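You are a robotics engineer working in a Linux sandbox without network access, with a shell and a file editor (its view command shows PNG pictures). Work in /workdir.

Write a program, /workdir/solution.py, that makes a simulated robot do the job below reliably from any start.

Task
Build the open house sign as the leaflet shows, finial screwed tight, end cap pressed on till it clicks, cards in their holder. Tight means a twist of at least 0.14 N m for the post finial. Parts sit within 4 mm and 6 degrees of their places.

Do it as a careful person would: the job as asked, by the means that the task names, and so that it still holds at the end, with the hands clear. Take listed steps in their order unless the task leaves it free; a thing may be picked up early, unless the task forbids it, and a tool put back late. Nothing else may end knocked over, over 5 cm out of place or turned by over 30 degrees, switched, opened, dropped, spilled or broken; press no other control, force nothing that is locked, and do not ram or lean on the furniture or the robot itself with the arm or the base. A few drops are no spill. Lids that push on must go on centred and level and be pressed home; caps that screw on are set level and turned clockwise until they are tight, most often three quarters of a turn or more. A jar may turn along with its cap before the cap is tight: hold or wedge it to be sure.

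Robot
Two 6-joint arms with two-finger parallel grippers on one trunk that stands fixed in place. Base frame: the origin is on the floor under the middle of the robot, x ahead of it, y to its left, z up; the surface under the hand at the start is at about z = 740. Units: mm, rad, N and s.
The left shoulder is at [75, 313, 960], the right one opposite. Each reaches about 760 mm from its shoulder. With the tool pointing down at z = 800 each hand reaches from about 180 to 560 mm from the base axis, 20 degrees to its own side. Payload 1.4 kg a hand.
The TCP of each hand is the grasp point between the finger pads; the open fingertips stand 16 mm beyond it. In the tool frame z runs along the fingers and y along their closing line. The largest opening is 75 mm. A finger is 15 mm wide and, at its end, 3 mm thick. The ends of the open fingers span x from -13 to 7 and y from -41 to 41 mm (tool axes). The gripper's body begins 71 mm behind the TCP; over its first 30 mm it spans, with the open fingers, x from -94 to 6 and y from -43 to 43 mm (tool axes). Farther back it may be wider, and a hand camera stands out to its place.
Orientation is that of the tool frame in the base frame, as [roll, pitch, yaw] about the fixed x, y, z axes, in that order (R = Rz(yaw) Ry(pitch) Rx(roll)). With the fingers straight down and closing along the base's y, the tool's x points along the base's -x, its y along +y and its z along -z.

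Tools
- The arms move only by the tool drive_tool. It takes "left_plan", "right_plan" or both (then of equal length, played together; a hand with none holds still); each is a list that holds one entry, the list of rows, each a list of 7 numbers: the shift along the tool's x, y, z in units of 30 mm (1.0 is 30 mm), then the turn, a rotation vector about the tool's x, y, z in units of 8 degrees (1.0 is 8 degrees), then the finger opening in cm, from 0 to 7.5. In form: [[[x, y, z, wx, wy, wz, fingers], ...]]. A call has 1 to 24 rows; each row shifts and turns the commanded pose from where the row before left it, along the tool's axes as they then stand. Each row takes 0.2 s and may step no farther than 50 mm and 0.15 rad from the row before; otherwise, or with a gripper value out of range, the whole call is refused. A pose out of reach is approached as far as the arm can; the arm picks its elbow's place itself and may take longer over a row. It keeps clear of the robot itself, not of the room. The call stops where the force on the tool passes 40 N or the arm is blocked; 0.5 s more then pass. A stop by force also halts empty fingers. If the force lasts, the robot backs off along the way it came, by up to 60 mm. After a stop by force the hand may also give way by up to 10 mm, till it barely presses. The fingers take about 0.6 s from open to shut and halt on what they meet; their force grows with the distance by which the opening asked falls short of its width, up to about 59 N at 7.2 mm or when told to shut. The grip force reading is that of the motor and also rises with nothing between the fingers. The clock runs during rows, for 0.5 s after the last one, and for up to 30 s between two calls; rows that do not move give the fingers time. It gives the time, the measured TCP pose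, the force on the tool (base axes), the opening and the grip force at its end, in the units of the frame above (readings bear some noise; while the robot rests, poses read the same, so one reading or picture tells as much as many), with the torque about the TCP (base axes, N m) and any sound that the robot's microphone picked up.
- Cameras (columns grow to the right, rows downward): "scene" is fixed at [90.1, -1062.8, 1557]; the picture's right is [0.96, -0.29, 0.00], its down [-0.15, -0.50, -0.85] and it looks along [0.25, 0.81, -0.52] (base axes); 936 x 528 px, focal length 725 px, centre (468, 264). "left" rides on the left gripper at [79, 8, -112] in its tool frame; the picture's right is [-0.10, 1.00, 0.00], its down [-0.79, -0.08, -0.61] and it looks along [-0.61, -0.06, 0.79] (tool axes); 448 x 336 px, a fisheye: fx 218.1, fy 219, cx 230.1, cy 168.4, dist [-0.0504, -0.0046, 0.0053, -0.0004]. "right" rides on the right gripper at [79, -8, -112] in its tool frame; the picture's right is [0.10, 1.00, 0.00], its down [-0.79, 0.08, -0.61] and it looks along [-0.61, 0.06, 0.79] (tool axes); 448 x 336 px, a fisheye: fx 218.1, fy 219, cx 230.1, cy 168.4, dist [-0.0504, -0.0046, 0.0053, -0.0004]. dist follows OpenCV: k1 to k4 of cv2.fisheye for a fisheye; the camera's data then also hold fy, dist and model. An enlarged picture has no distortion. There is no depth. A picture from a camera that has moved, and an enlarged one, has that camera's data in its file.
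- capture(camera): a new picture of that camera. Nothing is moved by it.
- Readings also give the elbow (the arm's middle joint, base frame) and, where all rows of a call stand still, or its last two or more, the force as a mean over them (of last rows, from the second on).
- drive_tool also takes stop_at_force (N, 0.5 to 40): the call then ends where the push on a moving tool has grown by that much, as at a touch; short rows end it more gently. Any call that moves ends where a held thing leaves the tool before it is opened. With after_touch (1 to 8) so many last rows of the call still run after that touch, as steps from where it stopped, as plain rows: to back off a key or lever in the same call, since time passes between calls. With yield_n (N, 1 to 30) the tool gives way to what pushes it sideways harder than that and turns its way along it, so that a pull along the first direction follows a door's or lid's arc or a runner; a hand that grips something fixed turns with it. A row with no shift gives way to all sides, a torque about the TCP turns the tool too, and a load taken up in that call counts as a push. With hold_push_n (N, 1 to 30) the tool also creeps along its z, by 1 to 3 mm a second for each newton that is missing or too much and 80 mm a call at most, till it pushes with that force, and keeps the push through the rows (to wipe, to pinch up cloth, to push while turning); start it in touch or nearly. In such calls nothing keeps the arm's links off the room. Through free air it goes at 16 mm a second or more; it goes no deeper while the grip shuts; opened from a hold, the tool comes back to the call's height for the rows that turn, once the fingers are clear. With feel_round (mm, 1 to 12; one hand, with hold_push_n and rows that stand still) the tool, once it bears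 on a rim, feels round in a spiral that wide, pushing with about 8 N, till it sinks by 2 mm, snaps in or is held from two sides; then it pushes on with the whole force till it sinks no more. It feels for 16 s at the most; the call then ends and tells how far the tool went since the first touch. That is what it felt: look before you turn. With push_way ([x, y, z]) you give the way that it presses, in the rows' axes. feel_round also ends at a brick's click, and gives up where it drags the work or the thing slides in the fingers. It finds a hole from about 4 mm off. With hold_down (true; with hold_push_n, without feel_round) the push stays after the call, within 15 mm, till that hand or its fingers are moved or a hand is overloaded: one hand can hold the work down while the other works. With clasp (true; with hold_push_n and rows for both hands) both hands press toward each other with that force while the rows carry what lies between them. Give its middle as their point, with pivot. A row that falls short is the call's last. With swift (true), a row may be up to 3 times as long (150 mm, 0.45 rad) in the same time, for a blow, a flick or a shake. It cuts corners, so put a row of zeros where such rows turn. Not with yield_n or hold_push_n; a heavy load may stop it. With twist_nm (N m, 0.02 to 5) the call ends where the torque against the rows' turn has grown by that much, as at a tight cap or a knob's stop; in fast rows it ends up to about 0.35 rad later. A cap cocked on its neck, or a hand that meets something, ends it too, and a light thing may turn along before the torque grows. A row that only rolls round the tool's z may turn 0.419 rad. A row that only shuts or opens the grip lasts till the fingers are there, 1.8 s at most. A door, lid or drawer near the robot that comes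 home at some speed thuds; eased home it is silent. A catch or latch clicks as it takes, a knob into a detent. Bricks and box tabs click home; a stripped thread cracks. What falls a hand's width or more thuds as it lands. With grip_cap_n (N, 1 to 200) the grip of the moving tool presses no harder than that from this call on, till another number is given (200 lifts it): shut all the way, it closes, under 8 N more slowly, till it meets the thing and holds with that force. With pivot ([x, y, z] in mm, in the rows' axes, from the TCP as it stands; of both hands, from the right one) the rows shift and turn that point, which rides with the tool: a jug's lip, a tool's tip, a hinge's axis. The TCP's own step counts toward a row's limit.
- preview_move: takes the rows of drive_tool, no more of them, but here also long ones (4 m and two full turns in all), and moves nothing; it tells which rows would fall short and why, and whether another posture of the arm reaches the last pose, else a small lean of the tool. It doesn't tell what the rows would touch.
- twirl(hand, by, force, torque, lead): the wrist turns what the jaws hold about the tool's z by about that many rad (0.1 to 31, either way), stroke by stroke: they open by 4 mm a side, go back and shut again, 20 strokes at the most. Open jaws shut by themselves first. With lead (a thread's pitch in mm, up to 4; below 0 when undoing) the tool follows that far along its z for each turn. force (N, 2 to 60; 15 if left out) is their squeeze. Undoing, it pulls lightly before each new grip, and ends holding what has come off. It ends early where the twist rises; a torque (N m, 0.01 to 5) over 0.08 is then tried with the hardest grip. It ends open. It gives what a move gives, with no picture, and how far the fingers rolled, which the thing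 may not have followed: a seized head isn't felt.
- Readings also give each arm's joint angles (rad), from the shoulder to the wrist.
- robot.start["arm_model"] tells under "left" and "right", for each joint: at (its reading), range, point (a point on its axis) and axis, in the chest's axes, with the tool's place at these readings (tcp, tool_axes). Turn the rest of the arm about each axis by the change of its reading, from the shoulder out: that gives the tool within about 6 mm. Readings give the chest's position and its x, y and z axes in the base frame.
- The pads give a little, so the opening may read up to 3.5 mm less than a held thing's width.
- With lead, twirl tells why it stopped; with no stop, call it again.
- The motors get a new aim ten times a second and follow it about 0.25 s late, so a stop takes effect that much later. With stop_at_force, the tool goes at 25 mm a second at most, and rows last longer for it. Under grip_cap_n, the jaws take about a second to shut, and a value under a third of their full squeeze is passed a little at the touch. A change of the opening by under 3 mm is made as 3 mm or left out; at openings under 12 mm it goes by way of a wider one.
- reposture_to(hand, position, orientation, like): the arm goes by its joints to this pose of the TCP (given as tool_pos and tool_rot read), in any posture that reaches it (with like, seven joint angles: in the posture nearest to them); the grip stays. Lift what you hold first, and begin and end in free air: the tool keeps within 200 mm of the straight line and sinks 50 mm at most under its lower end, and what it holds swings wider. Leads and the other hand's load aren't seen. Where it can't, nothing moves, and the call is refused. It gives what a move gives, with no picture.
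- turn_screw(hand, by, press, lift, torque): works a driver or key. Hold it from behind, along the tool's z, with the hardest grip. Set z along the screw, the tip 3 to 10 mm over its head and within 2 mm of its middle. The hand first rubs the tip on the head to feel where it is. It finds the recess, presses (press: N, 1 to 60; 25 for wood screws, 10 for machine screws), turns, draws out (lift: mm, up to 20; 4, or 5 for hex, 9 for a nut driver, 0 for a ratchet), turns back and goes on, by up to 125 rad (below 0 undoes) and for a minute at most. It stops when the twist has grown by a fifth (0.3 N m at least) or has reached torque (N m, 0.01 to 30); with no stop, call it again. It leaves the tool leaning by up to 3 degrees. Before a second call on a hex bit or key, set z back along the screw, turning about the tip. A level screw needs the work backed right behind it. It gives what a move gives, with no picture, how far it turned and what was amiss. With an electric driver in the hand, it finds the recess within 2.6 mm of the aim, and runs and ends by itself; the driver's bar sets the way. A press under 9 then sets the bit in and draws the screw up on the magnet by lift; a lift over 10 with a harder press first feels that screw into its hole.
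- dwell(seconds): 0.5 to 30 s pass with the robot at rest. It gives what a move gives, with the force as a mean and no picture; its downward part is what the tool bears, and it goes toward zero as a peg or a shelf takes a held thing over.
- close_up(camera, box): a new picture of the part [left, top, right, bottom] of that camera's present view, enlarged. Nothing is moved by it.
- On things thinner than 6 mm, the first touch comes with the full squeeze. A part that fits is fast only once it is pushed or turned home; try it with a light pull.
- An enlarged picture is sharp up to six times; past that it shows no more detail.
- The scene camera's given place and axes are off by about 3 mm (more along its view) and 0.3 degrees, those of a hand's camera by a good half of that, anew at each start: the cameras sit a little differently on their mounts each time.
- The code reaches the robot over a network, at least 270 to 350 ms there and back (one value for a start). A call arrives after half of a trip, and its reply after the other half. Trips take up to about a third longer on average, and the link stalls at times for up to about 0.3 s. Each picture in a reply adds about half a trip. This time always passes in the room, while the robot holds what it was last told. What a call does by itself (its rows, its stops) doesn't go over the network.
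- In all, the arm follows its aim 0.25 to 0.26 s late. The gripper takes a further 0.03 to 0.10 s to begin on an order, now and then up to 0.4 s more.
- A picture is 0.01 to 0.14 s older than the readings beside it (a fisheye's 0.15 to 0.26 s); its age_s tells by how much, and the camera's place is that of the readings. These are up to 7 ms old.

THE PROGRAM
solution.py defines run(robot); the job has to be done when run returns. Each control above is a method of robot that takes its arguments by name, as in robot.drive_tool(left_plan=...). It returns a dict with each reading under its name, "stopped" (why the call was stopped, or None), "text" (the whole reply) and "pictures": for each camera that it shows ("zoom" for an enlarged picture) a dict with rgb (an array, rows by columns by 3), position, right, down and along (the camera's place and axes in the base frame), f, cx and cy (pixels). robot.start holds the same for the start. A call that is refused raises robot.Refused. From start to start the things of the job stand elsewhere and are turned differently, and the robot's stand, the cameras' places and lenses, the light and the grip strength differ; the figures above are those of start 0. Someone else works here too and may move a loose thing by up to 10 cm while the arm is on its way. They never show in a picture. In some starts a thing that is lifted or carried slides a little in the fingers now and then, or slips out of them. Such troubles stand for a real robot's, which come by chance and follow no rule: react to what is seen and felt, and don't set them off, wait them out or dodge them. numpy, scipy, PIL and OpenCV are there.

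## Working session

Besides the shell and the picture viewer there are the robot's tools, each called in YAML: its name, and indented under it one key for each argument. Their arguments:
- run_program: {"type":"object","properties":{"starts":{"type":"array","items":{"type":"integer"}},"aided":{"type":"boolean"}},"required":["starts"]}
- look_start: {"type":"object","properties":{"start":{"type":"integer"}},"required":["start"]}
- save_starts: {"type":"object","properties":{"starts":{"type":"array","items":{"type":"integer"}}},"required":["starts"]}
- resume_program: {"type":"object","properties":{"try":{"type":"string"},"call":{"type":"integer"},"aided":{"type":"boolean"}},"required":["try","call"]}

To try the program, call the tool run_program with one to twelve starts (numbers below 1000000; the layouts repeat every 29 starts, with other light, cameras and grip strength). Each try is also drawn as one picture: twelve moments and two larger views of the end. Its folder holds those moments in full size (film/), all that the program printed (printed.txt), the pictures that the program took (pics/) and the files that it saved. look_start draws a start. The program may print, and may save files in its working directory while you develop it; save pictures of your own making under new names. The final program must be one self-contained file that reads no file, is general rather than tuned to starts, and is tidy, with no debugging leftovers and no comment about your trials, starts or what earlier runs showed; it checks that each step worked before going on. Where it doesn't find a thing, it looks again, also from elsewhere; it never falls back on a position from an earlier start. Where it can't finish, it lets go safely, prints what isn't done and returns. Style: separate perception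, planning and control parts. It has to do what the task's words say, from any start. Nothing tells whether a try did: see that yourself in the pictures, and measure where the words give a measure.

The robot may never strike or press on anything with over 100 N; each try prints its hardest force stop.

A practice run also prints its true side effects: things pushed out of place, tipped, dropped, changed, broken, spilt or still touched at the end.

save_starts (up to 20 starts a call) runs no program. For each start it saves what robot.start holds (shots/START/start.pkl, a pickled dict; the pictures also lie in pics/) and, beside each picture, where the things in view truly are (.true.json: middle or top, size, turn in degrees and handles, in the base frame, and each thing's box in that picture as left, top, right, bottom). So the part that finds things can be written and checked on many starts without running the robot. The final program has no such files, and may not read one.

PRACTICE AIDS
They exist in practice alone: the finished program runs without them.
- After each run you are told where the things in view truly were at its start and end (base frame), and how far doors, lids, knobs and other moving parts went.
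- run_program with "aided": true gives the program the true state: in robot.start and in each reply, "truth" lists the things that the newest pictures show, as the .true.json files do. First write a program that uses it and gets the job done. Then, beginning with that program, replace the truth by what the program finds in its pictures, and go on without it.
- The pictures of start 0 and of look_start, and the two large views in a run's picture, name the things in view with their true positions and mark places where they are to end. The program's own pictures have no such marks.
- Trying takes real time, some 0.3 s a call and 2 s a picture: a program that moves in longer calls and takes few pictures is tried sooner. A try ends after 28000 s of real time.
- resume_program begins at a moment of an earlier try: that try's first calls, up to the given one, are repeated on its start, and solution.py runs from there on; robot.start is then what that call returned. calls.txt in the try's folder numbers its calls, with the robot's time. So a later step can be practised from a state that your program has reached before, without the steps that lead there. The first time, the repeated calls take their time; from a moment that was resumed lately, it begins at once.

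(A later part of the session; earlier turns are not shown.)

```bash
cd /workdir && cat src/35_belief.py src/37_find.py src/38_eyes.py
```

```text
# ======================================================================================
# Perception: what is known of where things are
# ======================================================================================

class Belief:
    """A tree of frames with one covariance of all their errors, each a twist in the frame's own axes."""

    def __init__(self):
        self.local, self.parent, self.slots = {}, {}, {}
        self.covariance = np.zeros((0, 0))

    def enter(self, name, covariance):
        """Gives a name errors that are independent of all others."""
        if name not in self.slots:
            self.slots[name] = slice(len(self.covariance), len(self.covariance) + len(covariance))
            self.covariance = np.pad(self.covariance, (0, len(covariance)))
        slot = self.slots[name]
        self.covariance[slot, :] = self.covariance[:, slot] = 0
        self.loosen(name, covariance)

    def loosen(self, name, covariance):
        self.covariance[self.slots[name], self.slots[name]] += covariance

    def put(self, name, frame, covariance, parent=None):
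        self.local[name], self.parent[name] = frame, parent
        self.enter(name, covariance)

    def forget(self, name):
        self.local.pop(name, None)
        self.parent.pop(name, None)

    def locate(self, name):
        """A frame's pose in the room, and its twist for each error."""
        if name is None:
            return pose(), np.zeros((6, len(self.covariance)))
        above, twist = self.locate(self.parent[name])
        twist = adjoint(inv(self.local[name])) @ twist
        twist[:, self.slots[name]] += np.eye(6)
        return above @ self.local[name], twist

    def __getitem__(self, name):
        return self.locate(name)[0]

    def relative(self, name, to):
        (frame, twist), (origin, origin_twist) = self.locate(name), self.locate(to)
        return inv(origin) @ frame, twist - adjoint(inv(frame) @ origin) @ origin_twist

    def hangs_on(self, name, root):
        return name == root or (name in self.parent and self.hangs_on(self.parent[name], root))

    def hang(self, name, parent):
        """From now on the frame moves with another parent."""
        frame, twist = self.relative(name, parent)
        change = np.eye(len(self.covariance))
        change[self.slots[name]] = twist
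        self.local[name], self.parent[name], self.covariance = frame, parent, change @ self.covariance @ change.T

    def reframe(self, name, like):
        """Describes a symmetric part by that one of its equal poses which is most like a given pose."""
        wanted = inv(self[name]) @ like
        turn = max(PARTS[name].turns, key=lambda each: (each * wanted).sum())
        change = np.eye(len(self.covariance))
        change[self.slots[name], self.slots[name]] = adjoint(inv(turn))
        self.local[name], self.covariance = self.local[name] @ turn, change @ self.covariance @ change.T

    def poses(self):
        return {name: self[name] for name in self.local if name in PARTS}

    def corrected(self, errors=None):
        """A copy with errors put right."""
        out = copy.deepcopy(self)
        if errors is not None:
            out.correct(errors)
        return out

    def correct(self, errors):
        for name in self.local:
            self.local[name] = self.local[name] @ screw(errors[self.slots[name]])

    def adopt(self, other):
        self.__dict__.update(other.__dict__)


class RobotBelief(Belief):
    """A belief that also holds the hands, whose poses follow from the joints, and the cameras."""

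    FLAWS = np.r_[np.array([0, 0.4, 0, 0, 0, 0]) * DEG, 0, 0, -1.6, np.array([0, -1, 0, 0.04, 0.04, 0.45, 0.95]) * DEG]
    FLAW_DOUBTS = np.r_[np.array([0.8, 0.8, 0.6, 2.2, 2, 5]) * DEG, 7, 6, 2.5,
                        np.array([0.2, 0.5, 0.1, 0.03, 0.03, 0.25, 0.4]) * DEG]
    HAND_DOUBT = spread(0.8, 0.18)

    def __init__(self, start):
        super().__init__()
        self.arms = {side: Kinematics(side, start) for side in SIDES}
        self.q, self.gap, self.wrists = {}, {}, {}
        self.put("scene camera", camera_pose(start["pictures"]["scene"]), spread((3, 3, 6), 0.3))
        for side, arm in self.arms.items():
            self.q[side] = arm.angles(start[f"{side}_joint angles"])
            mount = inv(arm.tool(self.q[side])) @ camera_pose(start["pictures"][side])
            arm.flaws = self.FLAWS.copy()
            self.enter(f"{side} arm", np.diag(self.FLAW_DOUBTS ** 2))
            self.put(side, pose(), self.HAND_DOUBT, f"{side} arm")
            self.put(f"{side} camera", mount, spread(1.5, 0.2), side)
        self.read(start)

    def read(self, reply):
        """Takes in new readings. What the arm's model leaves unexplained changes as the arm moves."""
        for side, arm in self.arms.items():
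            q, slot = arm.angles(reply[f"{side}_joint angles"]), self.slots[side]
            moved = np.abs(q - self.q[side]).max()
            if moved > 0:
                kept = 0.85 * np.exp(-moved / 0.3)
                self.covariance[slot, :] *= kept
                self.covariance[:, slot] *= kept
                self.loosen(side, (1 - kept ** 2) * self.HAND_DOUBT)
                self.local[side] = screw(kept * unscrew(self.local[side]))
            self.q[side], self.gap[side] = q, reply[f"{side}_finger_gap"]
        self.follow_joints()

    def follow_joints(self):
        for side, arm in self.arms.items():
            tool = arm.tool(self.q[side])
            joints = np.kron(np.eye(2), tool[:3, :3].T) @ arm.jacobian(self.q[side])
            sags = (joints * arm.loads(self.q[side]))[:, 1:5]
            self.wrists[f"{side} arm"] = tool, np.hstack([joints, adjoint(inv(tool) @ arm.foot()), sags])

    def locate(self, name):
        if name not in self.wrists:
            return super().locate(name)
        twist = np.zeros((6, len(self.covariance)))
        tool, twist[:, self.slots[name]] = self.wrists[name]
        return tool, twist

    def correct(self, errors):
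        super().correct(errors)
        for side, arm in self.arms.items():
            arm.flaws = arm.flaws + errors[self.slots[f"{side} arm"]]
        self.follow_joints()

    def bodies(self, side, boom=True):
        return self.arms[side].bodies(self.q[side], self.gap[side], boom)

    def load(self, side):
        """The part in a hand and its pose there."""
        return next(((name, self.local[name]) for name in PARTS if self.parent.get(name) == side), None)


@dataclass
class View:
    """A picture, the name of its camera's frame, and the robot's bodies as placed in that frame."""

    picture: Picture
    camera: str
    robot: list

    def things(self, belief, poses, *left_out):
        back = inv(belief[self.camera])
        return self.robot + [(shape, back @ frame) for shape, frame in surroundings(poses, *left_out)]


@dataclass
class Sighting:
    """A belief fitted to pictures."""

    belief: Belief
    expected: float = 0.0  # how many edge points were to be seen
    found: float = 0.0     # the share of them that was found
    weakest: float = 0.0   # the least such share among the edges that fix any one motion of the first part

    @property
    def merit(self):
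        return min(self.found, 0.2 + self.weakest) * (self.expected >= 15)


def surroundings(poses, *left_out):
    return [TABLE, STAND] + [(PARTS[name].shape, frame) for name, frame in poses.items() if name not in left_out]


def fit(belief, views, names, most=160):
    """Fits the edges of parts to pictures, correcting all that their places there depend on."""
    errors = np.zeros(len(belief.covariance))
    for attempt in range(3):
        now, probes, twists, owners = belief.corrected(errors), [], [], []
        poses = now.poses()
        for view, name in itertools.product(views, names):
            frame, twist = now.relative(name, view.camera)
            doubt = twist @ belief.covariance @ twist.T / (30 if attempt else 1)
            each = Probes(view.picture, PARTS[name].shape, frame, view.things(now, poses, name), doubt, most)
            if each.count:
                probes, twists, owners = probes + [each], twists + [twist], owners + [name]
        if not probes:
            return Sighting(belief)
        match = Match(probes, twists)
        step = match.best_errors(belief.covariance, errors, searching=not attempt) - errors
        errors += step
        if np.abs(match.gain @ step).max() < 2:
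            break
    support, after = match.pull(match.gain @ step)[0], belief.corrected(errors)
    information = (match.gain.T * support * match.weights) @ match.gain
    covariance = np.linalg.solve(np.eye(len(errors)) + belief.covariance @ information, belief.covariance)
    after.covariance = (covariance + covariance.T) / 2
    bearing = np.vstack([each.bearing * (name == names[0]) for each, name in zip(probes, owners)])
    found, expected = ((bearing.T * share * match.worth) @ bearing + prior * np.eye(6) for share, prior in ((support, 1), (1, 2)))
    weakest = np.linalg.eigvals(np.linalg.solve(expected, found)).real.min()
    return Sighting(after, match.worth.sum(), support @ match.worth / match.worth.sum(), weakest)


# ======================================================================================
# Perception: guessing where a part is from its colour and bulk
# ======================================================================================

CELL = 3.0
CELLS = np.stack(np.meshgrid(np.arange(120, 960, CELL), np.arange(-750, 620, CELL), [0], indexing="ij"), -1)


def pattern(name, lying):
    """Heights, and weights for the cells there: above 0 within a part's paint, below 0 round it."""
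    part, painted = PARTS[name], Shape()
    for hull in itertools.compress(part.shape.hulls, np.equal(part.shape.paints, part.paint)):
        painted.solid(apply(lying, hull), part.paint)
    half = int(norm(painted.vertices[:, :2]).max() / CELL) + 10
    steps = CELL * np.arange(-half, half + 1)
    if name == "leaflet":  # it hides what lies behind it, so only its foot tells
        along, behind = np.meshgrid(np.abs(steps) - painted.high[0], steps - painted.low[1], indexing="ij")
        strip = np.abs(behind - 20) < 20
        heights, zones = [TABLE_TOP], [(1, strip & (along < 0)), (-0.4, strip & (np.abs(along - 16) < 12)),
                                       (-0.6, (along < 25) & (np.abs(behind + 14) < 12))]
    else:
        heights = painted.low[2] + np.ptp(painted.vertices[:, 2]) * np.array([0.2, 0.55, 0.9, 1]) + (0, 0, 0, 9)
        around = np.stack(np.meshgrid(steps, steps, heights, indexing="ij"), -1)
        distance = painted.distance(around.reshape(-1, 3)).reshape(around.shape[:-1])
        zones = [(1, distance < 0.6), (-0.8, (distance > 4) & (distance < 17))]
    return heights, sum(weight * zone / zone.sum() for weight, zone in zones).astype(np.float32)


class Scan:
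    """What whole pictures show over the table, beyond the things at known poses."""

    def __init__(self, belief, views, poses):
        self.layers = []
        for view in views:
            coarse = np.stack(np.meshgrid(*(np.arange(1, size, 3) for size in view.picture.size)), -1)
            far, known = cast(view.things(belief, poses), view.picture.rays(coarse).reshape(-1, 3))
            far = np.where(known == GREEN, 1e4, np.minimum(far, 1e4)).reshape(coarse.shape[:2]) * view.picture.shows(coarse)
            self.layers.append((view.picture, inv(belief[view.camera]), far, known.reshape(far.shape)))
        green = self.presence(GREEN, [TABLE_TOP])[..., 0] > 0.5
        patches = ndimage.label(ndimage.binary_opening(green, iterations=3))[0]
        large = np.isin(patches, np.flatnonzero(np.bincount(patches.ravel()) > 1500)[1:])
        beyond = np.ones(green.shape, np.uint8)
        if large.any():
            cv2.fillConvexPoly(beyond, cv2.convexHull(np.argwhere(large)[:, ::-1]), 0)
        self.off_table = CELL * ndimage.distance_transform_edt(beyond)

    def presence(self, paint, heights):
        """From 0 to 1, for each cell at given heights: how well all pictures that see it show a paint there."""
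        points = (CELLS + np.outer(heights, Z)).astype(np.float32)
        total, weight = 0.3 * np.log(0.15), 0.3
        for picture, back, far, known in self.layers:
            seen = apply(back.astype(np.float32), points.reshape(len(points), -1, 3))
            pixels = picture.project(seen).astype(np.float32)
            likeness = picture.likeness(picture.rgb, GREEN)
            if paint != GREEN:
                likeness, far = picture.likeness(picture.rgb, paint) * (1 - likeness), far * (known != paint)
            visible = cv2.remap(far, pixels / 3, None, cv2.INTER_NEAREST) > norm(seen)
            total += visible * np.log(0.03 + cv2.remap(likeness, pixels, None, cv2.INTER_LINEAR))
            weight += visible
        return np.exp(total / weight).reshape(points.shape[:-1]).astype(np.float32)

    def guesses(self, name, rest, count):
        """The likeliest poses of a part that rests in a given way, best first, as (merit, pose)."""
        part, lying = PARTS[name], resting(name, rest)
        heights, weights = pattern(name, lying)
        half, extent = len(weights) // 2, np.abs(apply(lying, part.shape.vertices)).max(0) + 10
        found = np.pad(self.presence(part.paint, heights), ((half, half), (half, half), (0, 0)))
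        step = 360 if part.round and abs(rest[2, 2]) > 0.99 else int(np.clip(700 / part.shape.radius, 3, 20))
        yaws = range(*(part.yaws if rest is part.rests[0] else (0, 360)), step)
        turns = (cv2.warpAffine(weights, cv2.getRotationMatrix2D((half, half), yaw, 1), weights.shape[:2]) for yaw in yaws)
        merits = np.array([cv2.matchTemplate(found, turn, cv2.TM_CCORR) for turn in turns])
        best, out = merits.max(0) * (self.off_table < part.shape.radius / 4), []
        for _ in range(count):
            i, j = np.unravel_index(best.argmax(), best.shape)
            out.append((best[i, j], pose(CELLS[i, j, 0], rot(yaws[merits[:, i, j].argmax()] * DEG * Z)) @ lying))
            best[(np.abs(apply(lying @ inv(out[-1][1]), CELLS[:, :, 0])) < extent).all(-1)] = -1
        return out


# ======================================================================================
# Perception: taking pictures and following parts in them
# ======================================================================================

class Eyes:
    WELL_SEEN, RECOGNISED, SEEN = 0.55, 0.46, 0.36  # merits of a sighting

    def __init__(self, robot, belief):
        self.robot, self.belief = robot, belief
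        self.lenses = {camera: Picture(robot.start["pictures"][camera]) for camera in (*SIDES, "scene")}
        self.tones = {camera: [lens.table_tone] for camera, lens in self.lenses.items()}

    def view_of(self, camera, picture):
        back = inv(self.belief[f"{camera} camera"])
        robot = [(shape, back @ frame) for side in SIDES for shape, frame in self.belief.bodies(side, side != camera)]
        return View(picture, f"{camera} camera", robot)

    def overview(self, camera):
        """A whole picture that shows much of the table, from which the camera's colour cast is learnt."""
        picture = Picture(self.robot.capture(camera=camera)["pictures"][camera])
        self.tones[camera].append(picture.table_tone)
        return self.view_of(camera, picture)

    def whole(self, camera):
        data = self.robot.capture(camera=camera)["pictures"][camera]
        return self.view_of(camera, Picture(data, np.median(self.tones[camera], 0)))

    def close(self, camera, centre, radius):
        """A list with an enlarged view of a ball in the room; it is empty if the camera looks elsewhere."""
        lens, seen = self.lenses[camera], apply(inv(self.belief[f"{camera} camera"]), centre)
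        if seen[2] < 20 or not lens.shows(lens.project(seen)):
            return []
        widest = (lens.size if lens.bulge is None else lens.size[[1, 1]]) / 2 - 0.01
        half = widest * np.clip(radius / norm(seen) * lens.focal[1] / widest[1], 1 / 6, 0.7)
        middle = np.clip(lens.project(seen), half + 0.005, lens.size - half - 0.005)
        data = self.robot.close_up(camera=camera, box=np.r_[middle - half, middle + half].tolist())["pictures"]["zoom"]
        return [self.view_of(camera, Picture(data, np.median(self.tones[camera], 0)))]

    def in_sight(self, camera, spots, *left_out):
        """The share of spots that nothing hides from a camera."""
        view = self.view_of(camera, self.lenses[camera])
        seen = apply(inv(self.belief[view.camera]), spots)
        free = cast(view.things(self.belief, self.belief.poses(), *left_out), unit(seen))[0] > norm(seen)
        return np.mean(free & view.picture.shows(view.picture.project(seen)) & (seen[:, 2] > 0))

    def best_fit(self, views, names, doubts):
        """Fits parts to views, allowing the first of them ever more of a move."""
        best = None
        for doubt in doubts:
            trial = self.belief.corrected()
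            trial.loosen(names[0], doubt)
            sighting = fit(trial, views, names)
            if best is None or sighting.merit > best.merit + 0.05:
                best = sighting
            if best.merit > self.WELL_SEEN or not best.merit:
                break
        trace_fit(self.belief, best, views, names)
        return best

    def follow(self, views, names, doubts, least=SEEN):
        """Corrects the belief by a sighting of parts. False if they aren't where they were, None if they are hidden."""
        best = self.best_fit(views, names, doubts)
        if best.merit > least:
            self.belief.adopt(best.belief)
        return bool(best.merit > least) if best.merit else None

    def close_ups(self, name, at, count=2):
        """Enlarged views of a part at a pose, from the cameras that see it best."""
        shape, skin = PARTS[name].shape, apply(at, part_skin(name))
        middle = apply(at, shape.middle)
        merits = {camera: self.in_sight(camera, skin, name) - norm(self.belief[f"{camera} camera"][:3, 3] - middle) / 5000
                  for camera in self.lenses}
        return [view for camera in sorted(merits, key=merits.get)[-count:] if merits[camera] > 0.1
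                for view in self.close(camera, middle, shape.radius + 25)]

    def try_guess(self, name, guess, views):
        """The best sighting of a part near a guessed pose, which may be the wrong way round."""
        part, sightings = PARTS[name], []
        views = views if name == "leaflet" else self.close_ups(name, guess)
        on_axis = abs(guess[2, 2]) > 0.99
        count = 1 if on_axis and (part.symmetry > 1 or part.footing) else 8 if part.round else 2
        for k in range(count):
            trial, at = self.belief.corrected(), turned(guess, 2 * np.pi * k / count * Z, apply(guess, part.shape.middle))
            tilt = 2 if part.footing or (part.round and not on_axis) else 0.02 if name == "base" else 0.2
            trial.put(name, at, on_table(at, 3 + part.shape.radius / 25, min(400 / part.shape.radius, 12), tilt))
            for other, slot in RACK_SLOTS.items() if name == "rack" else ():
                if other not in self.belief.slots:
                    trial.put(other, slot, spread((1, 0.5, 0.2), np.array([2, 0.2, 0.5])), name)
            sightings.append(fit(trial, views, [name]))
        best = max(sightings, key=lambda each: each.merit)
        trace_fit(best.belief, best, views, [name])
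        return best

    def find(self, name, overviews):
        """Looks for a part where it last was, then wherever whole pictures suggest. True if it is found."""
        belief, part = self.belief, PARTS[name]
        least = self.RECOGNISED if part.host else self.SEEN
        if name in belief.local:
            if self.follow(overviews + self.close_ups(name, belief[name]), [name], [on_table(belief[name], 1, 1)], least):
                return True
        scan = Scan(belief, overviews, {other: at for other, at in belief.poses().items() if not belief.hangs_on(other, name)})
        rests = part.rests if name in belief.slots else part.rests[:1]
        guesses = sorted((guess for rest in rests for guess in scan.guesses(name, rest, 4)), key=lambda guess: -guess[0])
        guesses = [at for merit, at in guesses[:6] if merit > max(0.12, 0.6 * guesses[0][0])]
        if name in RACK_SLOTS and "rack" in belief.local:
            guesses.insert(0, belief["rack"] @ RACK_SLOTS[name])
        best = Sighting(belief)
        for count, guess in enumerate(guesses, 1):
            best = max(best, self.try_guess(name, guess, overviews), key=lambda each: each.merit)
            if best.merit > self.WELL_SEEN and count >= len(rests):
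                break
        trace("FIND", name, best.merit, name in best.belief.local and off_truth(name, best.belief[name]))
        if best.merit > least:
            belief.adopt(best.belief)
            for other in RACK_SLOTS:
                if belief.hangs_on(other, "rack"):
                    belief.hang(other, None)
        return best.merit > least


def on_table(frame, mm, degrees, tilt=0.0):
    """The doubt of a pose that may slide and turn on the table."""
    return in_own_axes(frame, spread((mm, mm, tilt / 3), np.array([tilt, tilt, degrees])))
```

```bash
cd /workdir && cat src/50_space.py src/52_path.py src/60_hands.py
```

```text
# ======================================================================================
# Planning: free space
# ======================================================================================

AMPLE = 25.0  # clearances are not measured beyond this


def make_hand_skin():
    """Points on the hand, how each moves with the opening, and how far each is from the fingertips."""
    def from_tip(points):
        return norm(points - FINGERTIP * Z)

    skins = [(shape.skin(lambda p: min(3 + 0.17 * from_tip(p), 13 if p[2] > -72 else 40)), side)
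             for side, shape in [*FINGERS.items(), (0, PALM), (0, CAMERA_BOOM)]]
    points = np.vstack([skin for skin, _ in skins])
    return points, np.vstack([np.tile(side * Y / 2, (len(skin), 1)) for skin, side in skins]), from_tip(points)


HAND_SKIN, HAND_SLIDE, HAND_LEVERS = make_hand_skin()
LIMB_SKINS = {link: shape.skin(lambda p: 55) for link, shape in LIMBS.items()}
LIMB_SKINS[1] = LIMB_SKINS[1][LIMB_SKINS[1][:, 2] > 150]


@functools.cache
def part_skin(name):
    return PARTS[name].shape.skin(lambda p: 12)


class Space:
    """Things to keep clear of, as (shape, pose). Clearances are given for whole stacks of poses."""

    def __init__(self, things):
        self.things = [(shape, inv(frame).astype(np.float32)) for shape, frame in things]

    def clearance(self, frames, skin, margins=0.0):
        least, margins = np.full(len(frames), AMPLE), np.broadcast_to(margins, len(skin))
        middle = (skin.min(0) + skin.max(0)) / 2
        radius = (norm(skin - middle) + margins).max()
        frames, skin = frames.astype(np.float32), skin.astype(np.float32)
        for shape, back in self.things:
            local = back @ frames
            outside = np.abs(apply(local, [middle])[:, 0] - shape.middle) - (shape.high - shape.middle)
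            near = np.flatnonzero((norm(np.maximum(outside, 0)) < radius + least) & (least > -AMPLE))
            if len(near):
                points = local[near, :3, :3] @ skin.T + local[near, :3, 3:]
                outside = np.maximum(points - shape.high[:, None], shape.low[:, None] - points).max(1)
                which, point = np.nonzero(outside - margins < least[near, None])
                if len(which):
                    np.minimum.at(least, near[which], shape.distance(points[which, :, point]) - margins[point])
        return least

    def of_hand(self, tools, gap, sway=0.04):
        """The clearance of a hand that may be turned by an angle about its fingertips."""
        return self.clearance(tools, HAND_SKIN + gap * HAND_SLIDE, sway * HAND_LEVERS)

    def of_limbs(self, frames):
        return np.min([self.clearance(frames[link], skin, 8.0) for link, skin in LIMB_SKINS.items()], 0)

    def of_arm(self, arm, q, gap, load=None):
        """The clearance of a whole arm, also from itself; a load is (part, pose in the tool's frame)."""
        frames = arm.frames(q)
        found, outermost = [self.of_limbs(frames), self.of_hand(frames[-1], gap)], HAND_SKIN[HAND_SKIN[:, 0] > 60]
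        if load:
            carried = apply(load[1], part_skin(load[0]))
            found, outermost = found + [self.clearance(frames[-1], carried)], np.vstack([outermost, carried])
        found += [Space([(LIMBS[k], pose())]).clearance(inv(frames[k]) @ frames[-1], outermost) for k in (1, 2)]
        return np.min(found, 0)


# ======================================================================================
# Planning: paths and viewpoints
# ======================================================================================

MIRRORS = {"left": np.ones(6), "right": np.array([-1, 1, 1, 1, -1, -1])}
PARKED = {side: mirror * (0.35, -0.35, -0.1, 1.35, 0, 0) for side, mirror in MIRRORS.items()}
LOOKOUTS = {side: mirror * [(-0.15, 0.6, -0.35, 1.5, 0.55, 1.65), (-1.0, 0.55, -0.4, 1.2, 0.55, 1.9),
                            (-0.7, -0.05, 0.2, 1.35, 0.2, -0.6)] for side, mirror in MIRRORS.items()}
JOINT_LEVERS = np.array([450, 450, 380, 250, 190, 110])  # about how far the hand goes for a radian of each joint
CLUTTER = Space([(TABLE[0], pose(70 * Z))])              # loose things may have been moved anywhere below this


def joint_line(start, end, step):
    return np.linspace(start, end, int(norm((end - start) * JOINT_LEVERS) / step) + 2)


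def escapes(arm, q, random):
    """Postures that lie on straight ways up and back from a given one."""
    tool = arm.tool(q)
    ways = unit(random.uniform(0.2, 1, (24, 2)) @ [Z, -tool[:3, 2]] + random.normal(0, (1, 1, 0.2), (24, 3)))
    found, room = arm.solve(shifted(tool, np.vstack([step * ways for step in (25, 60, 120, 200)])))
    return found[room > 0.03]


def cheapest_chain(nodes, free):
    """The shortest chain from the first posture to the second whose links are all free, or None."""
    spans = norm((nodes[:, None] - nodes) * JOINT_LEVERS)
    lengths, tried = np.full(spans.shape, np.inf), np.eye(len(nodes), dtype=bool)
    is_sound = functools.cache(lambda a, b: free(joint_line(nodes[a], nodes[b], 8)).all())
    for end in (1, 0) * 4:
        reached = np.isfinite(dijkstra(lengths, indices=end))
        outer = np.flatnonzero(~reached)
        inner = np.where(reached & ~tried, spans, np.inf)[outer].argmin(1)
        outer, inner = (each[~tried[outer, inner]] for each in (outer, inner))
        tried[outer, inner] = tried[inner, outer] = True
        for share in (0.5, 0.1, 0.25, 0.75, 0.04, 0.9, 0.17, 0.37, 0.62):
            keep = free(nodes[inner] + share * (nodes[outer] - nodes[inner]))
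            outer, inner = outer[keep], inner[keep]
        lengths[outer, inner] = lengths[inner, outer] = spans[outer, inner] + 20
        while (before := dijkstra(lengths, indices=1, return_predecessors=True)[1])[0] >= 0:
            chain = [0]
            while chain[-1] != 1 and is_sound(chain[-1], before[chain[-1]]):
                chain.append(before[chain[-1]])
            if chain[-1] == 1:
                return list(nodes[cut_short(chain, is_sound)[1:]])
            lengths[chain[-1], before[chain[-1]]] = lengths[before[chain[-1]], chain[-1]] = np.inf
    return None


def cut_short(chain, is_sound):
    far = max((k for k in range(1, len(chain)) if is_sound(chain[0], chain[k])), default=0)
    return chain[:1] + (cut_short(chain[far:], is_sound) if far else [])


def find_path(arm, space, gap, load, start, goal):
    """Joint waypoints that keep well clear of everything, except close to both ends; None if there are none.

    A load is not swung out wide of the ground between the ends, so that it stays over the table.
    """
    def clearances(q):
        return np.stack([each.of_arm(arm, q, gap, load) for each in (space, CLUTTER)], 1)

    def free(q, care):
        places = arm.tool(q)[:, :3, 3]
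        away = norm(places[:, None] - end_places)
        needed = np.minimum((end_clearances - (5 - 4 * care, 6) + care * away[..., None] * (0.1, 0.2)).min(1), (5 + 9 * care, 0))
        wide = (places - np.clip(places, np.minimum(end_places.min(0), 380), end_places.max(0)))[:, :2]
        return (clearances(q) >= needed).all(1) & (care * norm(wide) * bool(load) < 60)

    ends, random = np.array([start, goal]), np.random.default_rng(0)
    end_clearances, end_places = clearances(ends), arm.tool(ends)[:, :3, 3]
    if free(joint_line(start, goal, 8), 1).all():
        return [goal]
    for count, care in ((120, 1), (200, 0.6), (400, 0.2)):
        shares = np.clip(random.uniform(-0.4, 1.4, (count, 1)), 0, 1)
        scales = random.choice((0.08, 0.2, 0.5), (count, 1))
        nodes = start + shares * (goal - start) + scales * random.normal((0, -0.9, -0.4, 0, 0, 0), 0.7, (count, 6))
        nodes = np.vstack([np.clip(nodes, arm.low + 0.05, arm.high - 0.05), *(escapes(arm, end, random) for end in ends)])
        if chain := cheapest_chain(np.vstack([ends, nodes[free(nodes, care)]]), functools.partial(free, care=care)):
            return chain
    return None


def gazes(mount, eyes, targets, rolls):
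    """Tool poses that put a hand's camera at eyes and show targets in the half of its picture free of fingers."""
    ahead = unit(np.asarray(targets, float) - eyes)
    sideways = unit(np.cross(ahead, -X - Z))
    axes = np.stack([np.cross(sideways, ahead), sideways, ahead], -1) @ axis_turns(2, rolls) @ rot(Y * 14 * DEG)
    return pose(eyes, axes) @ pose(-mount[:3, 3])


def viewpoints(belief, side, spots, hiding, keep_off, liking, reach=(170, 330)):
    """Joint angles, best first, from which a hand's camera sees spots.

    hiding may hide the spots, keep_off must not be touched, liking rates unit directions toward the camera.
    """
    arm, random, centre = belief.arms[side], np.random.default_rng(1), spots.mean(0)
    ways = unit(random.normal(size=(6000, 3)))
    distances = reach[0] + (reach[1] - reach[0]) * random.exponential(0.6, len(ways))
    eyes = centre + ways * distances[:, None]
    q, room = arm.solve(gazes(belief.local[f"{side} camera"], eyes, centre, random.uniform(-2.2, 2.2, len(ways))))
    q, ways, distances, eyes = (values[room > 0.08] for values in (q, ways, distances, eyes))
    seen = np.mean([cast([(shape, shifted(frame, -spot)) for shape, frame in hiding], unit(eyes - spot))[0] > distances
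                    for spot in spots], 0)
    merit = 4 * seen + liking(ways) - distances / 220 - norm((q - belief.q[side]) * JOINT_LEVERS) / 2500
    q = q[np.argsort(-merit)[:300]]
    return q[(Space(keep_off).of_arm(arm, q, WIDEST) >= AMPLE - 3) & (CLUTTER.of_arm(arm, q, WIDEST) > 0)]


# ======================================================================================
# Control: moving the arms
# ======================================================================================

class Trouble(Exception):
    """A step did not go as it should; the text says how."""


class Hands:
    """Drives the soft arms by joint angles, making up for their friction and droop from the readings."""

    FRICTION = np.array([0.8, 3.2, 1.5, 6.5, 6.5, 7.5]) / 1000  # how far each joint trails its aim

    def __init__(self, robot, belief):
        self.robot, self.belief, self.reply = robot, belief, robot.start
        self.drawn = {side: Kinematics(side, robot.start) for side in SIDES}
        self.aim, self.opening = dict(belief.q), dict.fromkeys(SIDES, WIDEST)
        self.droop = {side: np.zeros(6) for side in SIDES}
        self.heard = ""

    def call(self, control, **arguments):
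        try:
            self.reply = control(**arguments)
        except self.robot.Refused as refusal:
            raise Trouble(f"a move was refused: {refusal}") from None
        self.heard += self.reply["text"].split("chest axes")[-1]
        self.belief.read(self.reply)

    def renew_aim(self, side):
        """Commands the present pose outright, so that the aim from which rows count is known."""
        self.aim[side] = self.within_limits(side, self.belief.q[side] + self.droop[side])
        tool = self.drawn[side].tool(self.aim[side])
        self.call(self.robot.reposture_to, hand=side, position=tool[:3, 3].tolist(),
                  orientation=Rotation.from_matrix(tool[:3, :3]).as_euler("xyz").tolist(),
                  like=list(map(float, self.reply[f"{side}_joint angles"])))

    def within_limits(self, side, q):
        return np.clip(q, self.drawn[side].low + (0.01, 0.01, -0.05, 0.01, 0.01, 0.01), self.drawn[side].high - 0.01)

    def drive(self, aims, pace=1.0, **options):
        """Leads each named hand through its joint aims, in rows of at most pace times the longest allowed.

        A move with a twist stop may end early; the reason is then given back.
        """
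        tracks = {side: np.vstack([self.aim[side], self.within_limits(side, np.array(q))]) for side, q in aims.items()}
        knots = np.arange(len(next(iter(tracks.values()))), dtype=float)

        def rows_at(side, times):
            tools = self.drawn[side].tool(np.stack([np.interp(times, knots, q) for q in tracks[side].T], 1))
            steps = inv(tools[:-1]) @ tools[1:]
            return np.c_[steps[:, :3, 3] / 30, rotvec(steps[:, :3, :3]) / (8 * DEG),
                         np.full(len(steps), self.opening[side] / 10)]

        fine = np.linspace(0, knots[-1], 8 * len(knots) - 7)
        sizes = np.max([np.maximum(norm(rows[:, :3]) / 1.45, norm(rows[:, 3:6]) / 0.95)
                        for rows in (rows_at(side, fine) for side in tracks)], 0)
        counts = np.maximum(np.ceil(8 * sizes.reshape(-1, 8).max(1) / pace), 1)
        times = np.concatenate([[0], *(k + np.arange(1, count + 1) / count for k, count in enumerate(counts))])
        for first in range(0, len(times) - 1, 24):
            plans = {f"{side}_plan": [rows_at(side, times[first:first + 25]).tolist()] for side in tracks}
            self.call(self.robot.drive_tool, **plans, **options)
            if why := self.reply["stopped"]:
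                for side in tracks:
                    self.renew_aim(side)
                if "twist_nm" in options and "passed its limit" not in why:
                    return why
                raise Trouble(f"a move was stopped: {why}")
        self.aim.update({side: track[-1] for side, track in tracks.items()})
        return ""

    def joints_for(self, side, tools):
        q, room = self.belief.arms[side].solve(tools @ inv(self.belief.local[side]))
        if np.min(room) < -0.12:
            raise Trouble(f"the {side} hand can't reach that far")
        return q

    def lead(self, side, step):
        """How far the aim must lie beyond the joints while they make a step."""
        return self.droop[side] + np.clip(step, -self.FRICTION, self.FRICTION)

    def go(self, side, waypoints, pace=1.0, learning=0.4):
        """Goes through joint waypoints in free air, and learns the droop from where it arrives."""
        aims = waypoints + self.lead(side, np.diff([self.belief.q[side], *waypoints], axis=0))
        self.drive({side: [*aims, aims[-1]]}, pace)
        if self.lags(side) and norm(self.reply[f"{side}_contact_force"]) < 12:
            self.renew_aim(side)
            self.drive({side: [aims[-1]] * 2}, 0.3)
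        self.check_free(side)
        self.droop[side] = np.clip(self.droop[side] + learning * (waypoints[-1] - self.belief.q[side]), -0.03, 0.03)

    def lags(self, side):
        lag = difference(*self.drawn[side].tool([self.aim[side] - self.droop[side], self.belief.q[side]]))
        if norm(lag[:3]) > 7 or norm(lag[3:]) > 3 * DEG: trace("LAG", lag / (1, 1, 1, DEG, DEG, DEG), self.belief.q[side], self.reply[f"{side}_contact_force"])
        return norm(lag[:3]) > 11 or norm(lag[3:]) > 4 * DEG

    def check_free(self, side):
        """Gives way at once if something has held the hand back."""
        if self.lags(side):
            self.relax(side)
            raise Trouble(f"the {side} hand met something")

    def relax(self, *sides):
        self.drive({side: np.linspace(self.aim[side], self.belief.q[side] + self.droop[side], 4)[1:] for side in sides})

    def reach(self, side, tool, step=12.0):
        """Goes straight to a true tool pose."""
        start = self.belief[side]
        count = int(norm(difference(tool, start) * (1, 1, 1, 150, 150, 150)) / step) + 1
        self.go(side, self.joints_for(side, np.array([between(start, tool, k / count) for k in range(1, count + 1)])))

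    def bends(self, side, point):
        """How far the aims must lie beyond the joints for each newton (along x, y and z) pressed with at a point."""
        return (self.belief.arms[side].jacobian(self.belief.q[side], point)[:3] / Kinematics.STIFFNESS).T

    def grip(self, side, opening, force=200):
        self.opening[side] = float(np.clip(opening, 0, WIDEST))
        self.drive({side: [self.aim[side]] * 3}, grip_cap_n=force)
        return self.belief.gap[side]


class Glide:
    """Leads a hand, or the part in it, along a straight way, on which pose_at gives its pose for each depth.

    While the joints keep turning the same way their lag stays the same, so that one of its points,
    the nose, can be steered finely by small shifts of the aim.
    """

    INSET = 3.5  # a leading corner is set up to this far inside the mouth
    CATCH = 2.0  # and about this deep

    def __init__(self, hands, side, name, pose_at, nose=(0, 0, 0)):
        self.hands, self.belief, self.side, self.name, self.pose_at = hands, hands.belief, side, name, pose_at
        self.nose, self.askew, self.bias, self.steps = np.array(nose, float), pose(), np.zeros(6), 0
        self.outward = -1 if name in PARTS and PARTS[name].hollow else 1
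        self.asked = self.depth

    @property
    def way(self):
        return (self.pose_at(1) - self.pose_at(0))[:3, 3]

    @property
    def point(self):
        return apply(self.belief[self.name], self.nose)

    def miss(self, depth):
        return self.point - apply(self.pose_at(depth) @ self.askew, self.nose)

    @property
    def depth(self):
        return self.miss(0) @ self.way

    @property
    def aside(self):
        return norm(self.miss(self.depth))

    def joints(self, depth, askew):
        wanted = self.pose_at(depth) @ askew
        wanted = shifted(turned(wanted, self.bias[3:], apply(wanted, self.nose)), self.bias[:3])
        return self.hands.joints_for(self.side, wanted @ self.belief.relative(self.side, self.name)[0])

    def aims(self, depths):
        ahead = np.where(np.diff([self.asked, *depths]) < 0, -10, 10)
        here, there = (np.array([self.joints(depth, self.askew) for depth in each]) for each in (depths, depths + ahead))
        self.asked = depths[-1]
        return here + self.hands.lead(self.side, there - here)

    def stations(self, depth, step):
        return np.linspace(self.asked, depth, int(abs(depth - self.asked) / step) + 3)[1:]

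    def steer_to(self, depth):
        """Goes on through free air, and learns from where the nose arrives."""
        self.hands.drive({self.side: self.aims(self.stations(depth, 8))})
        self.hands.check_free(self.side)
        turn = difference(self.belief[self.name], self.pose_at(depth) @ self.askew)[3:]
        trace("steer", depth, self.miss(depth), turn / DEG)
        self.steps += 1
        self.bias -= max(0.7 - 0.1 * self.steps, 0.4) * np.r_[self.miss(depth), turn * (norm(turn) > 0.8 * DEG)]
        if norm(self.bias[:3]) > 10:
            self.relax()
            raise Trouble(f"something holds the {self.side} hand off its way")

    def home_in(self, depth, within, tries=4):
        for _ in range(tries):
            self.steer_to(depth)
            if self.aside < within:
                break

    def sideways(self, out, mm, newtons):
        """A change of the aims that makes a nose slide over a face, by a distance and against a drag."""
        jacobian = self.belief.arms[self.side].jacobian(self.belief.q[self.side], self.point)
        give, sink = self.compliance @ out, self.compliance @ self.way
        return np.linalg.solve(jacobian, np.r_[mm * out + newtons * (give - sink * (give @ self.way) / (sink @ self.way)), 0, 0, 0])

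    def push(self, newtons):
        return self.hands.bends(self.side, self.point) @ self.way * newtons

    @property
    def compliance(self):
        return self.belief.arms[self.side].compliance(self.belief.q[self.side], self.point)

    def press_to(self, depth, force=0.0, wiggle=0.0):
        """Goes on in touch and ends pushing with a force; a wiggle circles about the way meanwhile."""
        aims = self.aims(np.r_[self.stations(depth, 3), [depth] * (12 if wiggle else 1)])
        count, out = len(aims), unit(np.cross(self.way, (1, 2, 3)))
        aims += np.minimum(np.arange(1, count + 1) / 3, 1)[:, None] * self.push(force)
        for k in range(1, count - 1) if wiggle else ():
            aims[k] += wiggle * min(k / (count - 6), 1) * self.sideways(rot(self.way * k * 1.2) @ out, 1, 0.3)
        self.hands.drive({self.side: aims})
        trace("press", depth, force, wiggle, "->", self.depth, self.miss(self.depth), difference(self.belief[self.name], self.pose_at(depth))[3:] / DEG, self.hands.reply[f"{self.side}_contact_force"])
        return self.depth

    def corners(self, reach):
        """The corners of a nose, first those in which a shove also bears it down."""
        bearing = self.outward * np.linalg.solve(self.compliance, self.way) @ self.pose_at(0)[:3, :3]
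        return sorted(np.unique(corners(np.negative(reach), reach), axis=0), key=lambda corner: -np.sign(corner) @ bearing)

    def inset(self, corner):
        return self.outward * np.clip(corner, -self.INSET, self.INSET)

    def leaning(self, corner):
        """The part's own motion by which a corner of its nose leads and points into the mouth."""
        slopes = np.clip(self.CATCH / np.maximum(2 * np.abs(corner) - np.abs(self.inset(corner)), 1), 2 * DEG, 14 * DEG)
        tilt = np.cross(np.sign(corner) * slopes, self.way @ self.pose_at(0)[:3, :3])
        return shifted(turned(pose(), tilt, self.nose + corner), -self.inset(corner))

    def line_up(self, depth, askew):
        self.asked, self.askew = depth, askew
        self.hands.go(self.side, [self.joints(depth, askew)], pace=0.3, learning=0)

    def edge_in(self, corner, depth):
        """Sets the leading corner in, slides it into the mouth's corner, rights the part there and goes on to a depth."""
        home, push = shifted(self.askew, self.inset(corner)), self.push(1)
        half = turned(pose(), rotvec(home[:3, :3]) / 2, self.nose + corner)
        shove = self.sideways(self.pose_at(0)[:3, :3] @ np.sign(self.inset(corner)), 2.3, 0.6)
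        stages = ((1.5, self.askew, 0, 0, 3), (2.5, self.askew, 0, 0.7, 2), (2.5, home, 1, 0.9, 7), (5, half, 1, 1.5, 4),
                  (6, pose(), 0.5, 1.5, 4), (depth, pose(), 0, 2, 3))
        aims, last = [self.hands.aim[self.side]], self.joints(self.asked, self.askew)
        for self.asked, self.askew, aside, ahead, rows in stages:
            q = self.joints(self.asked, self.askew) + aside * shove
            aims += list(np.linspace(aims[-1], q + self.hands.lead(self.side, 3 * (q - last)) + ahead * push, rows + 1)[1:])
            last = q
        self.hands.drive({self.side: aims[1:]})
        trace("edge", corner, "->", self.depth, self.miss(self.depth))

    def back_to(self, depth):
        self.relax()
        self.hands.drive({self.side: self.aims(self.stations(depth, 4))})

    def relax(self):
        self.asked = self.depth
        self.hands.relax(self.side)
```

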